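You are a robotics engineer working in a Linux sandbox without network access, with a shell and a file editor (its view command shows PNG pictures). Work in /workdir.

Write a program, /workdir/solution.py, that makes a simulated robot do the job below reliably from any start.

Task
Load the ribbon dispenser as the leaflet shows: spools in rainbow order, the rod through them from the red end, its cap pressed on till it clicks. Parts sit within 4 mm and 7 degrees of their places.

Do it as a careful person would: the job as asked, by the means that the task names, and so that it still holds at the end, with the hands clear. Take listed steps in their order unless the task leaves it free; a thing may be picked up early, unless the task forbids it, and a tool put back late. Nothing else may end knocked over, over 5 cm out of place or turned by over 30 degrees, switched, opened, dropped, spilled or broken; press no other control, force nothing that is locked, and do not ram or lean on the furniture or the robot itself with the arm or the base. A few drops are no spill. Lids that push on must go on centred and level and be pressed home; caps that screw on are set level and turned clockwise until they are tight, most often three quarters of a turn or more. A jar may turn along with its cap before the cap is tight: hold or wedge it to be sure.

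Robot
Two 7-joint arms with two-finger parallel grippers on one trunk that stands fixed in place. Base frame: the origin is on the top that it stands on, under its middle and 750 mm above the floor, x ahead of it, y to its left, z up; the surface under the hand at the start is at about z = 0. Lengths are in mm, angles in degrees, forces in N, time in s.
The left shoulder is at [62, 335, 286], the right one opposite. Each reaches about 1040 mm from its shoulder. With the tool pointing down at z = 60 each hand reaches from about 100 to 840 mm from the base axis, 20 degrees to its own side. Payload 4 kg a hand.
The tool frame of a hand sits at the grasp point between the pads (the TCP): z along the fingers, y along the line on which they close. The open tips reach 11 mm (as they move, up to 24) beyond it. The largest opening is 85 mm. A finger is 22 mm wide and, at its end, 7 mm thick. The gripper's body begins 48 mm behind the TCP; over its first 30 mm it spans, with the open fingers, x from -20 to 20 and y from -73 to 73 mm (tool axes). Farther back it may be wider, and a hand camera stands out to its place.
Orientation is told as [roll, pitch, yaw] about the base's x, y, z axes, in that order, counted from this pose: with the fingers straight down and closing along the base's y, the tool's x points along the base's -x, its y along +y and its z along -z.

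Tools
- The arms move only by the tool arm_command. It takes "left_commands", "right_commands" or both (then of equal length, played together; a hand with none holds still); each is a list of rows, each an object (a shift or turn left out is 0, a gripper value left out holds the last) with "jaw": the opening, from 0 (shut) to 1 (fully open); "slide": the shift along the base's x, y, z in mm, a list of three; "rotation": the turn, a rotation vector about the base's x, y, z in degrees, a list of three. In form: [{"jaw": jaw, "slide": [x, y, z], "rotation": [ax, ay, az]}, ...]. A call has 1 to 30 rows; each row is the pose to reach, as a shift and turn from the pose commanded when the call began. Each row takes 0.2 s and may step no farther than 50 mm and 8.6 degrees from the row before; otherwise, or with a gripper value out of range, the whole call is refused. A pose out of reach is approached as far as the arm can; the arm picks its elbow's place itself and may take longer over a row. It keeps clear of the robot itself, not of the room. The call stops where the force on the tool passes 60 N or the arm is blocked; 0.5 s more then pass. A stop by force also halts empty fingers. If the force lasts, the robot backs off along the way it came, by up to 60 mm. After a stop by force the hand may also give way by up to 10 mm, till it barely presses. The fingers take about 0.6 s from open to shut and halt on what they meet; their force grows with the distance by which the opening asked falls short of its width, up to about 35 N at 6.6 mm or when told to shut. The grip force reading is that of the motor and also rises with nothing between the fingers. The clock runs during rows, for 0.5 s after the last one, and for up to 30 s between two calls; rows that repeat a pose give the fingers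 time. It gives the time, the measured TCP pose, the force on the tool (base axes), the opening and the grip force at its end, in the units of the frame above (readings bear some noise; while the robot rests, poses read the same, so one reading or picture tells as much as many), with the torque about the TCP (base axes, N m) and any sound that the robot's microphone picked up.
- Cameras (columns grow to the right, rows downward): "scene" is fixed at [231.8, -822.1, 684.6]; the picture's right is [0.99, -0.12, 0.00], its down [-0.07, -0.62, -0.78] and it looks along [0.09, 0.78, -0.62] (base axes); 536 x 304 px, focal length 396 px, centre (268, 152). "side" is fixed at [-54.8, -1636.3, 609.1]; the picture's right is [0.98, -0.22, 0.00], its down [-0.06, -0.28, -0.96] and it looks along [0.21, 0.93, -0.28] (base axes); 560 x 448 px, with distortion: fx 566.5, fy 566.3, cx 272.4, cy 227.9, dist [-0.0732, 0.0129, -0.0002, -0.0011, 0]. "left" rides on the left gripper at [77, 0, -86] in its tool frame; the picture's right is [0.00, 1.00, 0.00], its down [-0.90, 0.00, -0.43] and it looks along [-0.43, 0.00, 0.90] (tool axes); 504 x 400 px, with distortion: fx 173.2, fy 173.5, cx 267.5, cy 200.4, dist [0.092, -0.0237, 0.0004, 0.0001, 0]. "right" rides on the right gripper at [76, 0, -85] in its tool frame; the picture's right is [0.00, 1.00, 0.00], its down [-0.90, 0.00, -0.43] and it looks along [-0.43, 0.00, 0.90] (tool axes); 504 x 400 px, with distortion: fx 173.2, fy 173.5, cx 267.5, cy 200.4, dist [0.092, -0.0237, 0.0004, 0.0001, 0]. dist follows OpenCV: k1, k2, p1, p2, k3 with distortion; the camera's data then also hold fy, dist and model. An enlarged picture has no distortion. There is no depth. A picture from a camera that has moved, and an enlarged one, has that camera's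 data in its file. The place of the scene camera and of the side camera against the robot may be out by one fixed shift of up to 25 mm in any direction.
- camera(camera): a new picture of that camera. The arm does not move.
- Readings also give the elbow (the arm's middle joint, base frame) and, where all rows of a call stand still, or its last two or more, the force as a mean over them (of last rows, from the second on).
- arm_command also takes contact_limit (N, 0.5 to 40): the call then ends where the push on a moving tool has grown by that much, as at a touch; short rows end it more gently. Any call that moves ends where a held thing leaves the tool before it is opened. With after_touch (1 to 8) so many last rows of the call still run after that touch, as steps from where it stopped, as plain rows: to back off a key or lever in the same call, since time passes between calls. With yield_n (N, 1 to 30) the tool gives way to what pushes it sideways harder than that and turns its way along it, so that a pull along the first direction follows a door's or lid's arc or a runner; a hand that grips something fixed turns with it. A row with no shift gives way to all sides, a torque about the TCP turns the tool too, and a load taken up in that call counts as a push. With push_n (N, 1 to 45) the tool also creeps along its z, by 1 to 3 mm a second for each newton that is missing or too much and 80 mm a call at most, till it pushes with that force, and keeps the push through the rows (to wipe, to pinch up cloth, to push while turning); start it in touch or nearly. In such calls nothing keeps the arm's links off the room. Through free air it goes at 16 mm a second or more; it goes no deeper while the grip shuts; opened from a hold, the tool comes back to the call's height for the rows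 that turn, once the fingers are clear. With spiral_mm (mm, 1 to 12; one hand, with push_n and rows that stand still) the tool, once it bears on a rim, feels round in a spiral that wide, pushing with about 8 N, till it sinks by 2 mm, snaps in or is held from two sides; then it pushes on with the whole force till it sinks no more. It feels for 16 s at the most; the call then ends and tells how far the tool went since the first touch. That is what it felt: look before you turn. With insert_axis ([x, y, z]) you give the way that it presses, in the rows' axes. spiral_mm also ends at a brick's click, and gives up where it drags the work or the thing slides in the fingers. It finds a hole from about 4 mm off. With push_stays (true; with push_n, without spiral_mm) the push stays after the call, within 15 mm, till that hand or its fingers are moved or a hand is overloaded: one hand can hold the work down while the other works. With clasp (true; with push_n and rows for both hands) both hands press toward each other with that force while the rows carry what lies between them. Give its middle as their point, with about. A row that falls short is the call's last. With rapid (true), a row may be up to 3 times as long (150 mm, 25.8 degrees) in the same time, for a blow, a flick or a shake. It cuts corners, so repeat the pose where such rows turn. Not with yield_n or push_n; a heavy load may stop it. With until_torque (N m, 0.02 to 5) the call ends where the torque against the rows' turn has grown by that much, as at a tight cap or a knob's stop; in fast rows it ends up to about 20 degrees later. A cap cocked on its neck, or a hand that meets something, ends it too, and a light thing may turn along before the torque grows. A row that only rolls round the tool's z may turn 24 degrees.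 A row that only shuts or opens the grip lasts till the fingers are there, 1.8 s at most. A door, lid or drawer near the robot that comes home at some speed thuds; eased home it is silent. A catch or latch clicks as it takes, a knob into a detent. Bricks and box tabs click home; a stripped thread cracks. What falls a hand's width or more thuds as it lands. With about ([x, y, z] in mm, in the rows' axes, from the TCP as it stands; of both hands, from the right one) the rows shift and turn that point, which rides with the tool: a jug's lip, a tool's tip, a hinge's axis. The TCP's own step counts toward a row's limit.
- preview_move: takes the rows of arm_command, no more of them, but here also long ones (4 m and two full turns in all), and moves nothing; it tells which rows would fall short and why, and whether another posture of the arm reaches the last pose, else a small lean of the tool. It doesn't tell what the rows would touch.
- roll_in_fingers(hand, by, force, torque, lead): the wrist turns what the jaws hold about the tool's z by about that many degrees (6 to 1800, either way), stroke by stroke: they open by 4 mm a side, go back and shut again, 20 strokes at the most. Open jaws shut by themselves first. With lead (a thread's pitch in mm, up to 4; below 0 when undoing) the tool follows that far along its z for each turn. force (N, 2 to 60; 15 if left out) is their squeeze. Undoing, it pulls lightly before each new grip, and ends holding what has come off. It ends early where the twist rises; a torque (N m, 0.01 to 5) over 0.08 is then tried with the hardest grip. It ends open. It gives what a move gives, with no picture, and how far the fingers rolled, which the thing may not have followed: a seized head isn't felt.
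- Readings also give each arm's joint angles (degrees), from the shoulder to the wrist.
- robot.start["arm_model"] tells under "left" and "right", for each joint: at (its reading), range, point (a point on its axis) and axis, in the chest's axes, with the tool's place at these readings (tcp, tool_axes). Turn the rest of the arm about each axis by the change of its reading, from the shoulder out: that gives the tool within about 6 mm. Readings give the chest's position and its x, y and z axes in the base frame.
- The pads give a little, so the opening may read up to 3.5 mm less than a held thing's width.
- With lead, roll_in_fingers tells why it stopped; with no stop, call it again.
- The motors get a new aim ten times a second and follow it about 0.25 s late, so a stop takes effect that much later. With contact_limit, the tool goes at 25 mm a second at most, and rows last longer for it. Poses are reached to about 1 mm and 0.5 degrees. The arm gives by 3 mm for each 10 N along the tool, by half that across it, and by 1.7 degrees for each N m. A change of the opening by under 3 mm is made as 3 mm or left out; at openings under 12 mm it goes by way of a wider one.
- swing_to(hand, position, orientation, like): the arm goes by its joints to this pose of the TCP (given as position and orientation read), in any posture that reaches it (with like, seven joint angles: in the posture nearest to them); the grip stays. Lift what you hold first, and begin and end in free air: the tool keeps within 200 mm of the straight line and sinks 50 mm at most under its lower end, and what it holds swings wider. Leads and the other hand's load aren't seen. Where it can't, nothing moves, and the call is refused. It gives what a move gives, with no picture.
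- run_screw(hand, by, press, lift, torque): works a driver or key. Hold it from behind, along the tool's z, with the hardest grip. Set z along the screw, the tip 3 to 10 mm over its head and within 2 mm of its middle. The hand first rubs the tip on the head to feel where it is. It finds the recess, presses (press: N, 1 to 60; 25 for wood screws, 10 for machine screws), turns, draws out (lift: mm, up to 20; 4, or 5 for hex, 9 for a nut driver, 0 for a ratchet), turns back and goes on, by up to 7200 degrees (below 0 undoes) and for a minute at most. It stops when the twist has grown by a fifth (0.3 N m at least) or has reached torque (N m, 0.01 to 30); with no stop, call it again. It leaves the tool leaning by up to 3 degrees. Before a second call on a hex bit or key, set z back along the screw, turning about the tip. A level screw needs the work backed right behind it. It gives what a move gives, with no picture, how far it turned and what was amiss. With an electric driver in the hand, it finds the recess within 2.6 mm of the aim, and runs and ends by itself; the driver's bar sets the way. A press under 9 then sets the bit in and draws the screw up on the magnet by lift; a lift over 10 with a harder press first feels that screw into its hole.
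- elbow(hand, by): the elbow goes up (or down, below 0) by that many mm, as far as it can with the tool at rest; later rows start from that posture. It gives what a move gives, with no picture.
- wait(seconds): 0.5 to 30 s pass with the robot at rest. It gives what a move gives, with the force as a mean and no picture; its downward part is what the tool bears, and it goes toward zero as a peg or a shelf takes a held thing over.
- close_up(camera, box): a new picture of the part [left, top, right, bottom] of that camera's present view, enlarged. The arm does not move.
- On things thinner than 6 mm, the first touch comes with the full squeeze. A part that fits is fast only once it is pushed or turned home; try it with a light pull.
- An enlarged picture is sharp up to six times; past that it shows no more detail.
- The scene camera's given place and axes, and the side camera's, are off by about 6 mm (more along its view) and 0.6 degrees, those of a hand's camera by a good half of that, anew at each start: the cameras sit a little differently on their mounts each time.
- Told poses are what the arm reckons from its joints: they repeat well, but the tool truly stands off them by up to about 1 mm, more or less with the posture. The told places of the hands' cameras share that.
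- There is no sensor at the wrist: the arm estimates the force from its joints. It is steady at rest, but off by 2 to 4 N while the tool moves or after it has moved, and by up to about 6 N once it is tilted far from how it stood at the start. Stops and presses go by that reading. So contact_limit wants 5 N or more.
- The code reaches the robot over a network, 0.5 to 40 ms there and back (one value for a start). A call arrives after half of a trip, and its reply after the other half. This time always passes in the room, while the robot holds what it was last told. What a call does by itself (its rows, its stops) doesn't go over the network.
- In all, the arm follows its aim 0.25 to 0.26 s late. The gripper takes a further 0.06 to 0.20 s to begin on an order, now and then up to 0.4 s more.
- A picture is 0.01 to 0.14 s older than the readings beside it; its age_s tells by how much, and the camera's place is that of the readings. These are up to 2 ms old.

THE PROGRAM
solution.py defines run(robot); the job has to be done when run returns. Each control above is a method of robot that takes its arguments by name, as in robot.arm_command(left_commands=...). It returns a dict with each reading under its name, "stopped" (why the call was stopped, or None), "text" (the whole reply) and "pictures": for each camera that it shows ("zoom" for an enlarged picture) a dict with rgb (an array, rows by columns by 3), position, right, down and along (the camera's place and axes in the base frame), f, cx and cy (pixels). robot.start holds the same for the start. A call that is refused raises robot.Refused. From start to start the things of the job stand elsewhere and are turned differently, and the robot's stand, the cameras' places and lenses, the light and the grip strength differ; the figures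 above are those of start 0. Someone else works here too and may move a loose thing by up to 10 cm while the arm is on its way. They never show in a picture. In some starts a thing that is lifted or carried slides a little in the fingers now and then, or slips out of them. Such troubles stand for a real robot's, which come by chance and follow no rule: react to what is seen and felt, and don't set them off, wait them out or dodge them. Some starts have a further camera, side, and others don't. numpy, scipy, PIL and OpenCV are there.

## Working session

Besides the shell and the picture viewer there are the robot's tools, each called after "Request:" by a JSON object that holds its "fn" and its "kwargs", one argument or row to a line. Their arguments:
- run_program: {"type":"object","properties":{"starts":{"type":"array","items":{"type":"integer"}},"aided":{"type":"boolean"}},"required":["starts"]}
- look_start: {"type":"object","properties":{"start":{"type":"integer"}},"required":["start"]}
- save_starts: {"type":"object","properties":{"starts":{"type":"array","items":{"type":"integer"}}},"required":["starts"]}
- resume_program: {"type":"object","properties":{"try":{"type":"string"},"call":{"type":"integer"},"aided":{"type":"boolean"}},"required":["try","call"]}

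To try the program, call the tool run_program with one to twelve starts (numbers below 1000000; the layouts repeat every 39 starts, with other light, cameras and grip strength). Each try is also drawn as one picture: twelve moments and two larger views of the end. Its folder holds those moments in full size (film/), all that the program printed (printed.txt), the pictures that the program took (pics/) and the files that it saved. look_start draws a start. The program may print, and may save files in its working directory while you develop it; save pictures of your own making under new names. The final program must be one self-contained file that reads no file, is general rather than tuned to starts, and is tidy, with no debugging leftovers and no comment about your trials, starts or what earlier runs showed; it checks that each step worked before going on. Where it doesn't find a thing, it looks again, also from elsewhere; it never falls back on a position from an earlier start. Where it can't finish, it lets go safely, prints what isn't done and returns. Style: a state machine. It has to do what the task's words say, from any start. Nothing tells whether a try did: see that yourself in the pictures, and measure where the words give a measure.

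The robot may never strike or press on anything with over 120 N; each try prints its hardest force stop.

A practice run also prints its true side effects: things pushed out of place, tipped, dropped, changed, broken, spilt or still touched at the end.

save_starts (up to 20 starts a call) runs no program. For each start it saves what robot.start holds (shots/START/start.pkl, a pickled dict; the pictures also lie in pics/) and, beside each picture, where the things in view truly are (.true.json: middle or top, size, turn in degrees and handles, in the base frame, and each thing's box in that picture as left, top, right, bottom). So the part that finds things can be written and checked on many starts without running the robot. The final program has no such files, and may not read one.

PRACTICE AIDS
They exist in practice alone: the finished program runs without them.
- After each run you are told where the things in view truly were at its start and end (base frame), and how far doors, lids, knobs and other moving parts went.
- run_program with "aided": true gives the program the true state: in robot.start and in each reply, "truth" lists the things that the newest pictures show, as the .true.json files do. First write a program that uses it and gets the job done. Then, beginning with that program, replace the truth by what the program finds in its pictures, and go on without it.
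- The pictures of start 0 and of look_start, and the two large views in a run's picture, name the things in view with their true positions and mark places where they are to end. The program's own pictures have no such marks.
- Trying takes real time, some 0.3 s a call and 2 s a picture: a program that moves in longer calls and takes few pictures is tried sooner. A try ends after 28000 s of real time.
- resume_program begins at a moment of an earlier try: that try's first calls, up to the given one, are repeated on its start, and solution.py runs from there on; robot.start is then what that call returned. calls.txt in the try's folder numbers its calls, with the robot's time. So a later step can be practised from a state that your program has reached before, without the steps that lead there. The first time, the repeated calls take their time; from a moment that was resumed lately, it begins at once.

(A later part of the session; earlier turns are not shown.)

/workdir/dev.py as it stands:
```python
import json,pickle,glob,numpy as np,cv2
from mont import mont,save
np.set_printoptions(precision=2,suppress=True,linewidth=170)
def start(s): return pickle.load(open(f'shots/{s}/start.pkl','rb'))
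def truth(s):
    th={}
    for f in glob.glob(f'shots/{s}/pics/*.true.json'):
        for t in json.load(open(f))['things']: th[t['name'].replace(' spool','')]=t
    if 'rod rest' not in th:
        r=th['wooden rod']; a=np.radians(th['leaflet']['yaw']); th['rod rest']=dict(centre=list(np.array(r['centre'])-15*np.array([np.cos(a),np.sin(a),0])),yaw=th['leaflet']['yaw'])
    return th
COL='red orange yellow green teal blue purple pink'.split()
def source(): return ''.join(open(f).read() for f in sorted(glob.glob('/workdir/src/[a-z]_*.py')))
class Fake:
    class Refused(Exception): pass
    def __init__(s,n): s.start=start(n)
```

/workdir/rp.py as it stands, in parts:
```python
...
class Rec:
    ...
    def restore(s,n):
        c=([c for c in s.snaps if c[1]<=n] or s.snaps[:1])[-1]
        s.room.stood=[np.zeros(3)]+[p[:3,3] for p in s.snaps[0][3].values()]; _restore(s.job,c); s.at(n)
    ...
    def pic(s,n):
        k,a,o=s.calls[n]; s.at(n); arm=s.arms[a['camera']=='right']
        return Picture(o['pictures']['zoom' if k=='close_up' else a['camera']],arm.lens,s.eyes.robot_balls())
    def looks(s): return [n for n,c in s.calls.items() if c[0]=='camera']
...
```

```bash
cd /workdir; cp tmp/solution_025.py solution.py; awk '/TEST DROP rod/{f=1} f' runs/029_start333/log.txt | cut -c1-120 | head -12; echo; awk '/TEST DROP cap/{f=1} f' runs/029_start334/log.txt | grep -vE "home\?|refer" | cut -c1-130 | head -48; cat > tmp/v2.py <<'E'
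from rp import *
R=Rec('029_start333'); ims=[]
n0=[c[1] for c in R.snaps if c[7]['state']=='search' and c[2]=='rod'][0]
for n in [n for n in R.looks() if n>n0][:4]:
    R.restore(n); p=R.pic(n); print(n,end=' ')
    ims.append(p.rgb[:300])
print([t for t in R.calls[n][2]['truth'] if 'rod' in t['name']])
cv2.imwrite("tmp/v.png",np.vstack([np.hstack(ims[:2]),np.hstack(ims[2:])])[...,::-1])
E
./py tmp/v2.py
```

```text
 422.2 #228   ! TEST DROP rod [491.9 -91.5 174.7]
 424.6 #229    ! arm_command  ['heard: thud'] [array([-0.7, -0.6,  0. ]), array([2.3, 1.6, 1.4])]
 424.6 #229 SETBACK test drop
 424.6 #229 STATE recover rod
 424.6 #229   LOSE rod [('knob', 0.42, 49), ('rod', 0.6, 101), ('knob', 0.42, 49)]
 424.6 #229 STATE search rod
 430.7 #232   reach left 0.6 [489.6 -36.4 227.3] [-0.  -2.3 -9.7] dq 1
 430.7 #233   look cap:0.7 | lost ['rod'] votes 4.1 leaf
 430.7 #233 STATE search rod
 440.4 #238   reach left 0.5 [359.    3.  205.7] [ 2.3  4.7 -8.5] dq 0
 440.4 #239   look dis:1.6 | lost ['rod'] votes 4.1 leaf
 440.4 #239 STATE search rod

 561.3 #293   ! TEST DROP cap [ 332.6 -375.6   78.9]
 563.6 #294 SETBACK test drop
 563.6 #294 STATE recover cap
 563.6 #294   LOSE cap [('dispenser', 0.29, 281), ('dispenser', 0.2, 329), ('cap', 0.91, 97)]
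 563.6 #294 STATE search cap
 569.7 #296   reach left 0.3 [ 375.9 -279.6  202.8] [-2.3 -4.6 -8.6] dq 0
 569.7 #297   look cap:1.4 | lost [] votes 3.7 leaf
 569.7 #297 STATE fetch cap
 579.4 #299   reach right 18.8 [ 361.4 -359.9   91.7] [ 2.   6.8 -7.1] dq 1
 580.7 #301   look cap:4.2 dis:1.5 | lost [] votes 3.7 leaf
 580.7 #302 STATE fetch cap
 585.8 #303   reach right 42.3 [ 382.7 -347.7   91.8] [-6.8  2.  -7.1] dq 0
 586.7 #305   look cap:0.4 dis:1.6 | lost [] votes 4.1 leaf
 591.7 #309   grip 23.7
 593.0 #310 STATE brace cap
 593.0 #310 STATE set_down cap
 600.0 #311   reach right 2.6 [297.6  65.2  92.7] [ 7.1 -0.  -7.1] dq 1
 600.0 #312   look  | lost [] votes 4.1 leaf
 600.0 #312   hold [('cap', 0.9, 85), ('cap', 0.9, 87)] [-1.7 -0.3  3.6] 5.5
 603.4 #314   let go [-1.3  0.3  4.3]
 606.8 #317 STATE fetch cap
 613.5 #319   reach right 19.9 [324.4  65.4  93.1] [-2.6  0.  -9.7] dq 2
 614.4 #321   look cap:0.6 dis:1.3 | lost [] votes 4.3 leaf
 619.3 #325   grip 24.1
 620.6 #326 STATE brace cap
 623.3 #327   reach right 7.2 [ 333.9 -320.9  119.6] [-3.   1.9 -9.3] dq 0
 628.5 #328   reach left 4.1 [252.9 -22.3 118.1] [ -0.   0. -10.] dq 0
 630.0 #330   look dis:2.1 | lost [] votes 4.3 leaf
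 634.9 #333   grip 0.0
 634.9 #333   LOSE rod [('dispenser', 0.49, 121), ('dispenser', 0.38, 99), ('dispenser', 0.09, 98)]
 634.9 #333 SETBACK the fingers closed to 0 mm
 634.9 #333 STATE recover cap
 634.9 #333   let go [-0.6  1.4 -0.1]
 638.3 #336 STATE search rod
 645.8 #338   reach left 0.8 [346.  -20.1 216.7] [-4.4 -0.  -9. ] dq 0
 645.8 #339   look dis:2.0 | lost ['rod'] votes 4.7 leaf
 645.8 #339 STATE search rod
 654.9 #341   reach left 0.7 [346.5 -77.5 206.6] [-4.7 -2.3 -8.5] dq 0
 654.9 #342   look dis:2.8 | lost ['rod'] votes 5.1 leaf
 654.9 #342 STATE search rod
 661.8 #344   reach left 1.4 [257.8 223.8 156.9] [-6.4 -4.2 -6.4] dq 1
 661.8 #345   look rod:81.9 | lost [] votes 5.1 leaf
 661.8 #345 STATE set_down rod
 668.0 #346    ! swing_to stopped (right hand): the held thing left the tool; the commanded pose ['heard: thud, thud'] [array([-2.
 668.0 #346 SETBACK stopped (right hand): the held thing left the tool; the commanded pose is now the measured one
 668.0 #346 STATE recover rod
 668.0 #346   LOSE cap [('knob', 0.02, 106), ('rod', 0.43, 487), ('knob', 0.06, 131)]
 668.0 #346 STATE search rod
233 239 241 245 [{'name': 'wooden rod', 'centre': [455.0, 45.0, 47.0], 'size': [24.0, 24.0, 282.0], 'yaw': -174.0, 'tilt': 75, 'foot_top_z': [-6.0, 99.0]}, {'name': 'rod rest', 'centre': [567.0, -3.0, 15.0], 'size': [170.0, 40.0, 30.0], 'yaw': -171.0, 'tilt': 0, 'foot_top_z': [0.0, 30.0]}]
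```

View /workdir/tmp/v.png

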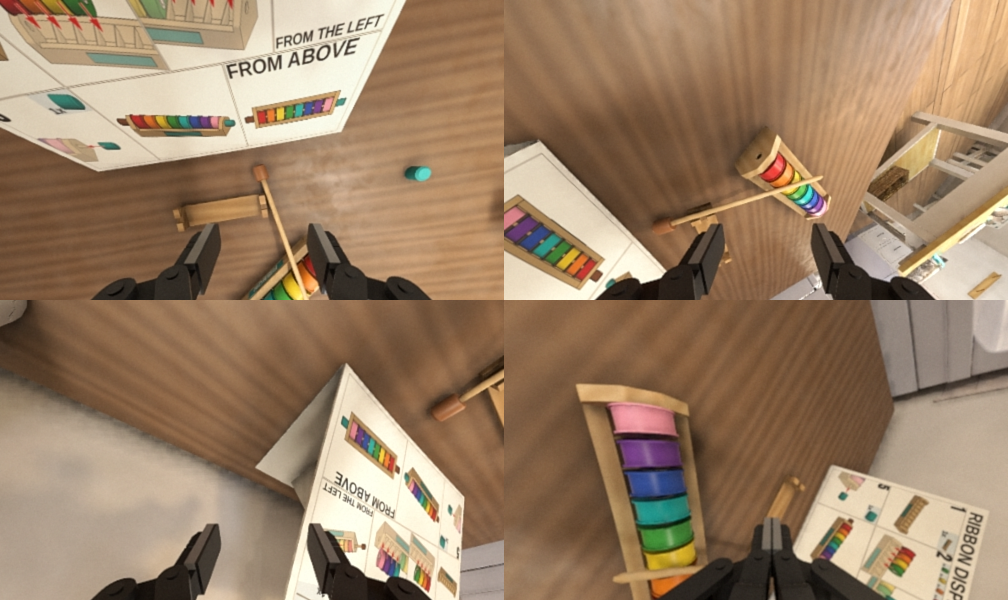

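```bash
cd /workdir && ls && wc -l src/*.py solution.py && cat build.sh
```

```text
a1.py
a2.py
a3.py
a4.py
a5.py
a6.py
a7.py
a8.py
a9.py
build.sh
cp.py
dev.py
devtools.py
ed.py
f1.py
f2.py
f3.py
kin0.py
lg
lib0.py
mkres.py
ml.py
mont.py
mp.py
off.py
pics
py
rp.py
runs
shots
sim.py
simall.sh
solution.py
src
start0
survey.py
t1.py
t2.py
t3.py
t4.py
t5.py
tg.py
tk.py
tmp
top.py
tri.py
ts.py
tt.py
x_collect.py
x_drop.py
x_log.py
   273 src/a_shapes.py
   275 src/b_picture.py
   164 src/c_finding.py
   207 src/d_arms.py
   389 src/e_planner.py
   469 src/f_eyes.py
   314 src/g_tactics.py
   494 src/h_job.py
  2564 solution.py
  5149 total
#!/bin/bash
# build.sh [extra files]: concatenates the parts into solution.py
cd /workdir; cat src/[a-z]_*.py "$@" > solution.py; python -c "import ast;ast.parse(open('solution.py').read())"; wc -l solution.py
```

```bash
cd /workdir && cat src/f_eyes.py
```

```text
# ------------------------------------------------------------------- looking

# A spool's top seen along a ray of a hand camera; a mark names one spool at one place.
Sighting = namedtuple("Sighting", "camera told ray mark error")

# A camera may be rolled about a line of sight, and is tipped so that its fingers,
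# which begin at this slope below its axis, keep out of the view.
ROLLS = make_pose(np.zeros((8, 3)), turn(np.outer(range(0, 360, 45), Z)) @ turn(-12 * X))
FINGERS_SLOPE = 0.16


def sight_lines(tilts, count=8):
    """Lines of sight from all round, tilted so far from straight down."""
    return [np.sin(tilt) * out - np.cos(tilt) * Z for tilt in np.radians(tilts)
            for out in circle(1, 0, count if tilt else 1)]


def looking_along(views, point, line):
    """Makes those views cheaper that see a point along a line."""
    sights = [unit((view.route.poses[0] @ view.arm.mount)[:3, 3] - point) for view in views]
    return best_first(view._replace(cost=view.cost - 14 * abs(sight @ line))
                      for view, sight in zip(views, sights))


def near_or_far(fit_with):
    """Fits a thing where it should be, and with more slack in case it has slid."""
    near, far = fit_with(1), fit_with(3.5)
    return far if far.quality > near.quality + 0.08 else near


class Eyes:
    """Takes pictures with the hand cameras and keeps the room up to date from them."""

    def __init__(self, robot, room, arms, planner):
        self.robot, self.room, self.arms, self.planner = robot, room, arms, planner
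        self.first, self.album, self.sightings, self.moves = {}, [], [], Counter()
        self.searched = np.zeros(room.CELLS, bool)
        self.label_votes = 0.0
        self.confirmed = set()  # the things that the newest picture has shown
        feet = np.vstack([MAST[:7, :3], *(arm.chain.shoulder + circle(90, 0) for arm in arms),
                          *(arm.body()[0, :10, :3] for arm in arms)])
        room.clear(beyond_hull(feet, room.spots) < 50)
        for name in ("scene", "left", "right"):
            lens = next((arm.lens for arm in arms if arm.name == name), Lens())
            self.first[name] = Picture(robot.start["pictures"][name], lens, self.robot_balls())
            self.first[name].balance()
            self.map_ground(self.first[name])

    def robot_balls(self):
        parts = [np.vstack([arm.chain.column, arm.body(filling=hand_filling(arm.gap))[0]])
                 for arm in self.arms]
        return np.vstack([MAST, *parts])

    def covers(self, *names):
        """The things that may hide the named ones, held things included."""
        held = [arm.carried for arm in self.arms if arm.load and arm.load.name not in names]
        return self.room.others("rod rest", *names) + held

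    def close_up(self, arm, points, border=15.0):
        """An enlarged picture of the points, with a border of so many mm round them."""
        view = copy(self.first[arm.name])
        view.told = arm.pose @ arm.mount
        pixels = view.project(points)
        ahead = pixels[:, 0] > -1e4
        if not ahead.any():
            raise Setback(f"the {arm.name} camera looks the wrong way")
        pixels = pixels[ahead].clip(0, view.size)
        middle = (pixels.min(axis=0) + pixels.max(axis=0)) / 2
        half = np.ptp(pixels, axis=0) / 2 + border * view.scale(points[ahead].mean(axis=0))
        half = np.maximum(half, max(36, 0.6 * half.max()))
        box = np.concatenate([(middle - half).clip(0), np.minimum(middle + half, view.size)])
        data = self.robot.close_up(camera=arm.name, box=box.round().tolist())["pictures"]["zoom"]
        return Picture(data, arm.lens, self.robot_balls())

    def views(self, arms, points, lines, distances, covers=()):
        """Options from which a camera has the points in clear view along one of the lines."""
        options = []
        for arm in arms:
            sight = np.linalg.inv(arm.mount)
            robot = np.vstack([MAST, arm.chain.column, arm.other.chain.column])
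            if arm.other.claim is not None:
                robot = np.vstack([robot, arm.other.body(filling=hand_filling(arm.other.gap))[0]])
            routes = []
            for line, (rank, away) in product(lines, enumerate(distances)):
                eye = points.mean(axis=0) - away * line
                rays = balls(np.linspace(points, eye, 30)[2:].reshape(-1, 3), 0)
                if ball_gaps(rays[None], robot) > 0 and not any(
                        cover.hides(eye, points).any() for cover in covers):
                    routes += [route_by(camera @ sight, cost=0.5 * rank + self.staleness(camera))
                               for camera in aimed(eye, line, Z) @ ROLLS
                               if np.all(local(camera, points) @ (0, 1, -FINGERS_SLOPE) < 0)]
            options += self.planner.errands(arm, routes)
        return best_first(options)

    def staleness(self, camera):
        """How much a view repeats the last ones."""
        changes = [np.linalg.norm(difference(picture.told, camera), axis=1)
                   for picture in self.album]
        return sum(3 * np.exp(-shift / 400 - twist / 40) for shift, twist in changes)

    def look_from(self, options):
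        """Goes to the best of the views and looks; returns the arm and its picture."""
        arm = self.planner.reach(options).arm
        return arm, self.look(arm)

    def look(self, arm):
        data = self.robot.camera(camera=arm.name)["pictures"][arm.name]
        picture = Picture(data, arm.lens, self.robot_balls())
        self.notice(picture)
        return picture

    def notice(self, picture):
        """Checks the known things against a picture and seeks the others in it."""
        self.album, self.confirmed = [*self.album[-5:], picture], set()
        held = [arm.load.name for arm in self.arms if arm.load]
        for name, follow, seek in (("dispenser", self.follow_dispenser, self.seek_dispenser),
                                   ("rod", self.follow_rod, self.seek_rod),
                                   *((name, self.follow_part, self.seek_part)
                                     for name in (*RAINBOW, "cap"))):
            if self.room.knows(name):
                follow(name, picture)
            if not self.room.knows(name) and name not in held:
                seek(name, picture)
        if "rod rest" in self.room.things and "leaflet" not in self.room.things:
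            self.seek_leaflet()
        self.map_ground(picture)
        self.calibrate()

    def confirm(self, name, pose):
        self.room.put(name, pose)
        self.confirmed.add(name)

    def explore(self, near):
        """Looks at ground near a point that has not been searched; tells whether any was left."""
        spots = self.room.spots
        reach = np.min([np.linalg.norm(spots - arm.chain.shoulder, axis=2) for arm in self.arms], 0)
        for _ in range(8):
            left = ~self.searched & (reach < 930) & (self.room.margin(spots)[1] > -15)
            left &= spots[..., 0] > -60
            worth = left * (ndimage.gaussian_filter(left * 1.0, 5)
                            * np.exp(-np.linalg.norm(spots - near, axis=2) / 150))
            if not left.any():
                break
            spot = spots[np.unravel_index(worth.argmax(), worth.shape)]
            self.searched |= np.linalg.norm(spots - spot, axis=2) < 70
            leaflet = [thing for thing in self.room.others() if thing.name == "leaflet"]
            views = self.views(self.arms, spot[None] + 30 * Z, sight_lines((0, 20, 40)),
                               (300, 240, 380), leaflet)
            if views:
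                self.look_from(views)
                return True
        return False

    def lose(self, name):
        """Starts a new search; the earlier pictures are out of date."""
        self.room.lose(name)
        self.searched[:] = False
        self.album = self.album[-1:]

    def map_ground(self, picture):
        spots = self.room.spots
        seen = picture.shows(spots.reshape(-1, 3), self.covers()).reshape(self.room.CELLS)
        self.room.clear(seen & is_wood(picture.sample(picture.tones, spots)))
        if any(picture.lens is arm.lens for arm in self.arms):
            offset = picture.eye - spots
            self.searched |= seen & (offset[..., 2] / (offset ** 2).sum(axis=2) > 1 / 650)

    def on_free_ground(self, point):
        return self.room.margin(point)[1] > -15 and not any(
            thing.distances(point[None])[0] < 0 for thing in self.room.others()
            if thing.name == "leaflet")

    @staticmethod
    def in_good_view(picture, thing, covers):
        """Whether a long thing is near and shows its outline; the dispenser, also across it."""
        _, normals, (motion,) = traced(picture, thing, freedoms([thing.pose[:3, 0]]), covers)
        across = (np.abs((motion * normals).sum(axis=1)) > 0.25).sum()
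        return (len(normals) > 80 and (across > 40 or thing.name == "rod")
                and np.linalg.norm(picture.eye - thing.position) < 480)

    # The spools and the cap

    def follow_part(self, name, picture):
        thing, covers = self.room.things[name], self.covers(name)
        share = colour_share(picture, thing, covers, glare=True)
        if share is None or picture.scale(thing.position) < 0.3 or name in self.room.fitted:
            return
        fit = fit_outline([picture], name, thing.pose, freedoms([8 * X, 8 * Y]), covers)
        if miscoloured(picture, Thing(name, fit.pose), covers):
            self.lose(name)
        elif fit.quality > (0.42 if stands_out(picture, name, fit, covers) else 0.55):
            self.confirm(name, fit.pose)
            self.note_sighting(picture, name, fit)
        elif share < 0.45 and picture.shows(placed(thing.pose, thing.shape.corners)).all():
            self.lose(name)

    def seek_part(self, name, picture):
        covers, best = self.covers(name), None
        if name in self.room.lost and self.room.knows("dispenser") and self.at_home(picture, name):
            self.room.fit(name, HOMES[name])
            return
        for pixel in blobs(picture, name):
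            point = picture.on_level(pixel, 20)[0]
            if self.on_free_ground(point) and picture.scale(point) > 0.25:
                fit = self.identify(name, picture, pixel, covers, thorough=name in self.room.lost)
                if fit and (best is None or fit.quality > best.quality):
                    best = fit
        if best:
            self.moves[name] += 1
            self.confirm(name, best.pose)
            self.note_sighting(picture, name, best)
            if self.room.knows("dispenser") and self.near_home(name, best.pose):
                self.room.fit(name, HOMES[name])

    def identify(self, name, picture, pixel, covers, thorough):
        """The best fit of a spool or the cap at a pixel, if there is a good one."""
        heights = [height for height in (28, 42, 58, 75) if thorough and any(
            thing.distances(picture.on_level(pixel, height))[0] < 26 for thing in covers
            if thing.name != "leaflet")]
        poses, fits = resting_poses(picture, name, pixel, heights)[:None if thorough else 1], []
        if heights and name in RAINBOW and "dispenser" in self.room.things:
            slots = np.array([self.room.home(spool) for spool in RAINBOW])
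            slot = slots[np.linalg.norm(picture.project(slots[:, :3, 3]) - pixel, axis=1).argmin()]
            poses.insert(0, (slot, freedoms([3 * slot[:3, 2]])))
        for pose, twists in poses:
            fit = fit_outline([picture], name, pose, twists, covers)
            taken = any(cover.distances(fit.pose[None, :3, 3])[0] < 8 for cover in covers
                        if cover.name in (*RAINBOW, "cap"))
            if (fit.count > 30 and not taken and stands_out(picture, name, fit, covers)
                    and not miscoloured(picture, Thing(name, fit.pose), covers)):
                fits.append(fit._replace(quality=fit.quality + 0.02 * (1 - len(twists))))
                if fit.quality > 0.85:
                    break
        best = max(fits, key=lambda fit: fit.quality, default=None)
        return best if best and best.quality > 0.45 else None

    def examine(self, arm, name):
        """Tells from an enlarged picture how a spool or the cap lies after it was lost."""
        thing = self.room.things[name]
        picture = self.close_up(arm, placed(thing.pose, thing.shape.corners), 20)
        pixel = picture.project(thing.position)
        fit = self.identify(name, picture, pixel, self.covers(name), thorough=True)
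        if fit:
            self.confirm(name, fit.pose)

    def note_sighting(self, picture, name, fit):
        top = fit.pose[:3, 3] + SPOOL_HALF * Z
        offset = picture.eye - top
        away = np.linalg.norm(offset)
        if (name in RAINBOW and on_table(Thing(name, fit.pose)) and fit.quality > 0.6
                and offset[2] > 0.55 * away):
            camera = [arm.lens for arm in self.arms].index(picture.lens)
            self.sightings.append(Sighting(camera, picture.told, unit(local(picture.pose, top)),
                                           f"{name} {self.moves[name]}",
                                           0.4 + 0.002 * away ** 2 / offset[2]))

    def calibrate(self):
        """Finds how the hand cameras sit, such that all sightings of each spool agree."""
        if len(self.sightings) < 6:
            return
        cameras, told, rays, marks, errors = map(np.array, zip(*self.sightings))
        marks = np.unique(marks, return_inverse=True)[1]
        blend = (marks == marks[:, None]) / errors ** 2
        blend /= blend.sum(axis=1, keepdims=True)

        def misses(values):
            offsets = values.reshape(2, 6)[cameras]
            poses = told @ make_pose(offsets[:, :3], turn(offsets[:, 3:]))
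            eyes, lines = poses[:, :3, 3], (poses[:, :3, :3] @ rays[..., None])[..., 0]
            tops = (eyes + lines * (2 * SPOOL_HALF - eyes[:, 2:]) / lines[:, 2:])[:, :2]
            return np.concatenate([((tops - blend @ tops) / errors[:, None]).ravel(),
                                   values / np.tile(np.repeat((2.5, 0.3), 3), 2)])

        start = np.concatenate([arm.lens.offset for arm in self.arms])
        offsets = least_squares(misses, start, loss="soft_l1", max_nfev=8).x.reshape(2, 6)
        for arm, offset in zip(self.arms, offsets):
            arm.lens.offset = offset

    def measure_load(self, arm, picture):
        """Measures how a spool or the cap lies in the fingers of the picture's own hand.

        Its distance from the camera can be told only as far as its face is in view.
        """
        jaw, sight = arm.pose[:3, 1], unit(arm.carried.position - picture.eye)
        depth = max(abs(sight @ arm.carried.axis) ** 2, 0.2) * sight
        self.measure(arm, [picture], None, lambda slack: freedoms(
            [4 * slack * np.cross(jaw, sight), 1.5 * jaw, 4 * slack * depth], [7 * slack * jaw]))

    @staticmethod
    def measure(arm, pictures, covers, twists):
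        """Fits an arm's load to the pictures, and notes how it lies in the fingers."""
        load = arm.carried
        best = near_or_far(
            lambda slack: fit_outline(pictures, load.name, load.pose, twists(slack), covers))
        if best.quality < 0.45:
            raise Setback("the part cannot be made out in the fingers")
        arm.hold(best.pose)

    def near_home(self, name, pose):
        home = self.room.home(name)
        askew = angle(pose[:3, 2], home[:3, 2])
        return distance(pose, home) < 6 and min(askew, 180 - askew) < 11

    def rides_high(self, picture, name):
        """Whether a fitted spool's colour shows above the outline that it has in its slot."""
        spool = self.room.things[name]
        points = placed(shifted(spool.pose, PERCH * Z), SPOOL.paint)
        points = points[picture.shows(points, self.covers(name))
                        & ~spool.hides(picture.eye, 2 * points - picture.eye, -3.5)]
        coloured = has_colour(picture.sample(picture.tones, points), name)
        return len(points) >= 12 and coloured.mean() > 0.5

    def at_home(self, picture, name):
        """Whether a spool is down in its slot, or the cap on the rod; None if it is out of view."""
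        home, covers = self.room.home(name), self.covers(name)
        share = colour_share(picture, Thing(name, home), covers)
        if share is None or picture.scale(home[:3, 3]) < 0.45:
            return None
        twists = freedoms([4 * home[:3, 2], 2 * home[:3, 1], 3 * Z], 4 * home[:3, :2].T)
        fit = fit_outline([picture], name, home, twists, covers)
        if fit.count < 25:
            return None
        return bool(fit.quality > 0.33 and share > 0.4 and self.near_home(name, fit.pose))

    # The dispenser

    def refer(self, picture):
        """Corrects a picture's camera pose such that it shows the dispenser where it is known."""
        pose = self.room.things["dispenser"].pose
        fit = fit_outline([picture], "dispenser", pose,
                          freedoms(3 * np.eye(3), [0.3 * X, 0.3 * Y, 0.7 * Z]),
                          self.covers("dispenser"))
        if fit.quality < 0.55:
            self.lose("dispenser")
            raise Setback("the dispenser cannot be made out")
        picture.correction = pose @ np.linalg.inv(fit.pose) @ picture.correction
        return picture

    def follow_dispenser(self, name, picture):
        thing, covers = self.room.things[name], self.covers(name)
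        if not self.in_good_view(picture, thing, covers):
            return
        twists = freedoms([15 * thing.pose[:3, 0], 8 * thing.pose[:3, 1]], [3 * Z])
        fit = fit_outline([picture], name, thing.pose, twists, covers)
        rivals = [fit_outline([picture], name, shifted(fit.pose, fit.pose[:3, 0] * x),
                              freedoms([X, Y], [Z]), covers, search=False)
                  for x in DIVIDERS if x]
        doubt = max(rival.quality * min(rival.count / max(fit.count, 1), 1) for rival in rivals)
        if fit.quality > max(0.3, doubt - 0.03):
            self.confirm(name, fit.pose)
            self.read_label([picture])
        else:
            self.lose(name)

    def seek_dispenser(self, name, _picture):
        covers = self.covers(name, *self.room.fitted)
        fits = [fit_outline(self.album, name, pose, freedoms([14 * X, 14 * Y], [5 * Z]), covers)
                for score, pose in best_places(name, pale_wood_view(self.album, 28, covers))
                if score > 0.1 and self.on_free_ground(pose[:3, 3])]
        best = max(fits, key=lambda fit: fit.quality, default=None)
        if best and best.quality > (0.3 if self.room.fitted else 0.42) and best.count > 150 and any(
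                self.in_good_view(picture, Thing(name, best.pose), covers)
                for picture in self.album):
            before = self.room.things.get(name)
            back = before is not None and before.pose[:3, 0] @ best.pose[:3, 0] < 0
            self.room.put(name, best.pose @ make_pose(rotation=turn(180 * back * Z)))
            self.label_votes = 0.0
            self.read_label(self.album)

    def read_label(self, pictures):
        """Turns the dispenser's frame round if its label shows on the other side."""
        pose = self.room.things["dispenser"].pose
        self.label_votes += label_evidence(pictures, pose, self.covers("dispenser"))
        if self.label_votes < 0 and not self.room.fitted:
            self.room.put("dispenser", pose @ make_pose(rotation=turn(180 * Z)))
            self.label_votes *= -1

    # The rod, its rest and the leaflet

    def fit_rod(self, pictures, pose, slack):
        """Fits the rod where it lies; its quality is the worse of the shaft's and the knob's.

        The knob is faint against the table, which a very clear shaft makes up for.
        """
        covers, along, across = self.covers("rod"), pose[:3, 2], unit(np.cross(Z, pose[:3, 2]))
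        fit = fit_outline(pictures, "rod", pose,
                          freedoms([12 * slack * along, 6 * slack * across], [2 * slack * Z]),
                          covers)
        knob = fit_outline(pictures, "knob", fit.pose, freedoms([3 * along, 2 * across]), covers)
        allowance = 0.1 + 2 * max(fit.quality - 0.68, 0)
        return fit._replace(quality=min(fit.quality, knob.quality + allowance))

    def measure_held_rod(self, arm, pictures):
        """Measures how the rod lies in one hand's fingers from the other hand's pictures."""
        along, across = arm.carried.axis, arm.pose[:3, 1]
        up = np.cross(along, across)
        self.measure(arm, pictures, self.covers("rod"), lambda slack: freedoms(
            [4 * slack * along, 1.5 * across, 2 * slack * up], [3 * slack * across, 1.2 * up]))

    def follow_rod(self, name, picture):
        """Follows the rod, in views from above; once it is threaded, by its knob alone."""
        thing, covers = self.room.things[name], self.covers(name)
        knob_in_view = picture.shows(placed(thing.pose, KNOB.corners), covers).mean()
        scale, steep = picture.scale(thing.position), unit(picture.eye - thing.position)[2] > 0.45
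        if self.room.travel_left(thing) is not None:
            if knob_in_view < 0.85 or scale < 0.7 or "dispenser" not in self.confirmed:
                return
            twists = freedoms([6 * thing.axis, 2 * unit(np.cross(Z, thing.axis))])
            fit = fit_outline([picture], "knob", thing.pose, twists, covers)
        elif (steep and knob_in_view > 0.7 and scale > 0.4
              and self.in_good_view(picture, thing, covers)):
            fit = near_or_far(lambda slack: self.fit_rod([picture], thing.pose, slack))
        else:
            return
        if fit.quality > 0.25:
            self.confirm_rod(fit.pose)
        elif scale > 0.7:
            self.lose(name)

    def confirm_rod(self, pose):
        """Notes the rod's place, and whether it is at home or on its rest."""
        self.confirm("rod", pose)
        left = self.room.travel_left(self.room.things["rod"])
        if left is not None and left < 8:
            self.room.fit("rod", np.linalg.inv(self.room.things["dispenser"].pose) @ pose)
        elif abs(pose[2, 3] - ROD_REST_HEIGHT) < 0.1:
            middle = placed(pose, [REST_FROM_KNOB * Z])[0] * (1, 1, 0)
            self.room.put("rod rest", aimed(middle, Z, pose[:3, 2]))

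    def seek_rod(self, name, picture):
        """Seeks the rod on its rest; once it was lost, also on the table and in the dispenser.

        It then takes two pictures to tell at which height it lies. The dispenser has to be
        known, since its walls look like the rod.
        """
        if not self.room.knows("dispenser"):
            return
        covers, fits, lost = self.covers(name), [], name in self.room.lost
        for knob, tip in ((ROD_REST_HEIGHT,) * 2, (12, 4))[:1 + lost]:
            view = pale_wood_view(self.album, (knob + tip) / 2, covers)
            for score, pose in best_places(name, view):
                if score > 0.2 and self.on_free_ground(pose[:3, 3]):
                    axis = pose[:3, 0] * ROD_TIP + (tip - knob) * Z
                    guess = aimed(pose[:3, 3] + knob * Z, axis, Z)
                    fits.append(self.fit_rod(self.album, guess, 1.8))
        if lost:
            fits = [fit for fit in fits if parallax(self.album, fit.pose[:3, 3], covers) > 15]
        if lost and "dispenser" in self.confirmed:
            home = self.room.home(name)
            fits += [self.fit_rod([picture], shifted(home, -left * home[:3, 2]), 0.7)
                     for left in range(0, 160, 14)]
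        best = max(fits, key=lambda fit: fit.quality, default=None)
        if best and best.quality > 0.42:
            self.confirm_rod(best.pose)

    def seek_leaflet(self):
        """Looks for the leaflet on either side of the rod's rest."""
        for side in (0, 180):
            pose = self.room.things["rod rest"].pose @ make_pose(rotation=turn(side * Z))
            pose = shifted(pose, 100 * pose[:3, 1])
            fit = fit_outline(self.album, "leaflet", pose, freedoms([40 * X, 40 * Y], [4 * Z]))
            face = placed(fit.pose, lattice(range(-180, 181, 20), (0,), (0,))
                          + 0.1 * np.array([0, LEAFLET_LEAN, LEAFLET_HEIGHT]))
            tones = np.vstack([picture.sample(picture.tones, face[picture.shows(face)])
                               for picture in self.album])
            if fit.quality > 0.55 and fit.count > 70 and is_wood(tones).mean() < 0.3:
                self.room.put("leaflet", fit.pose)
```

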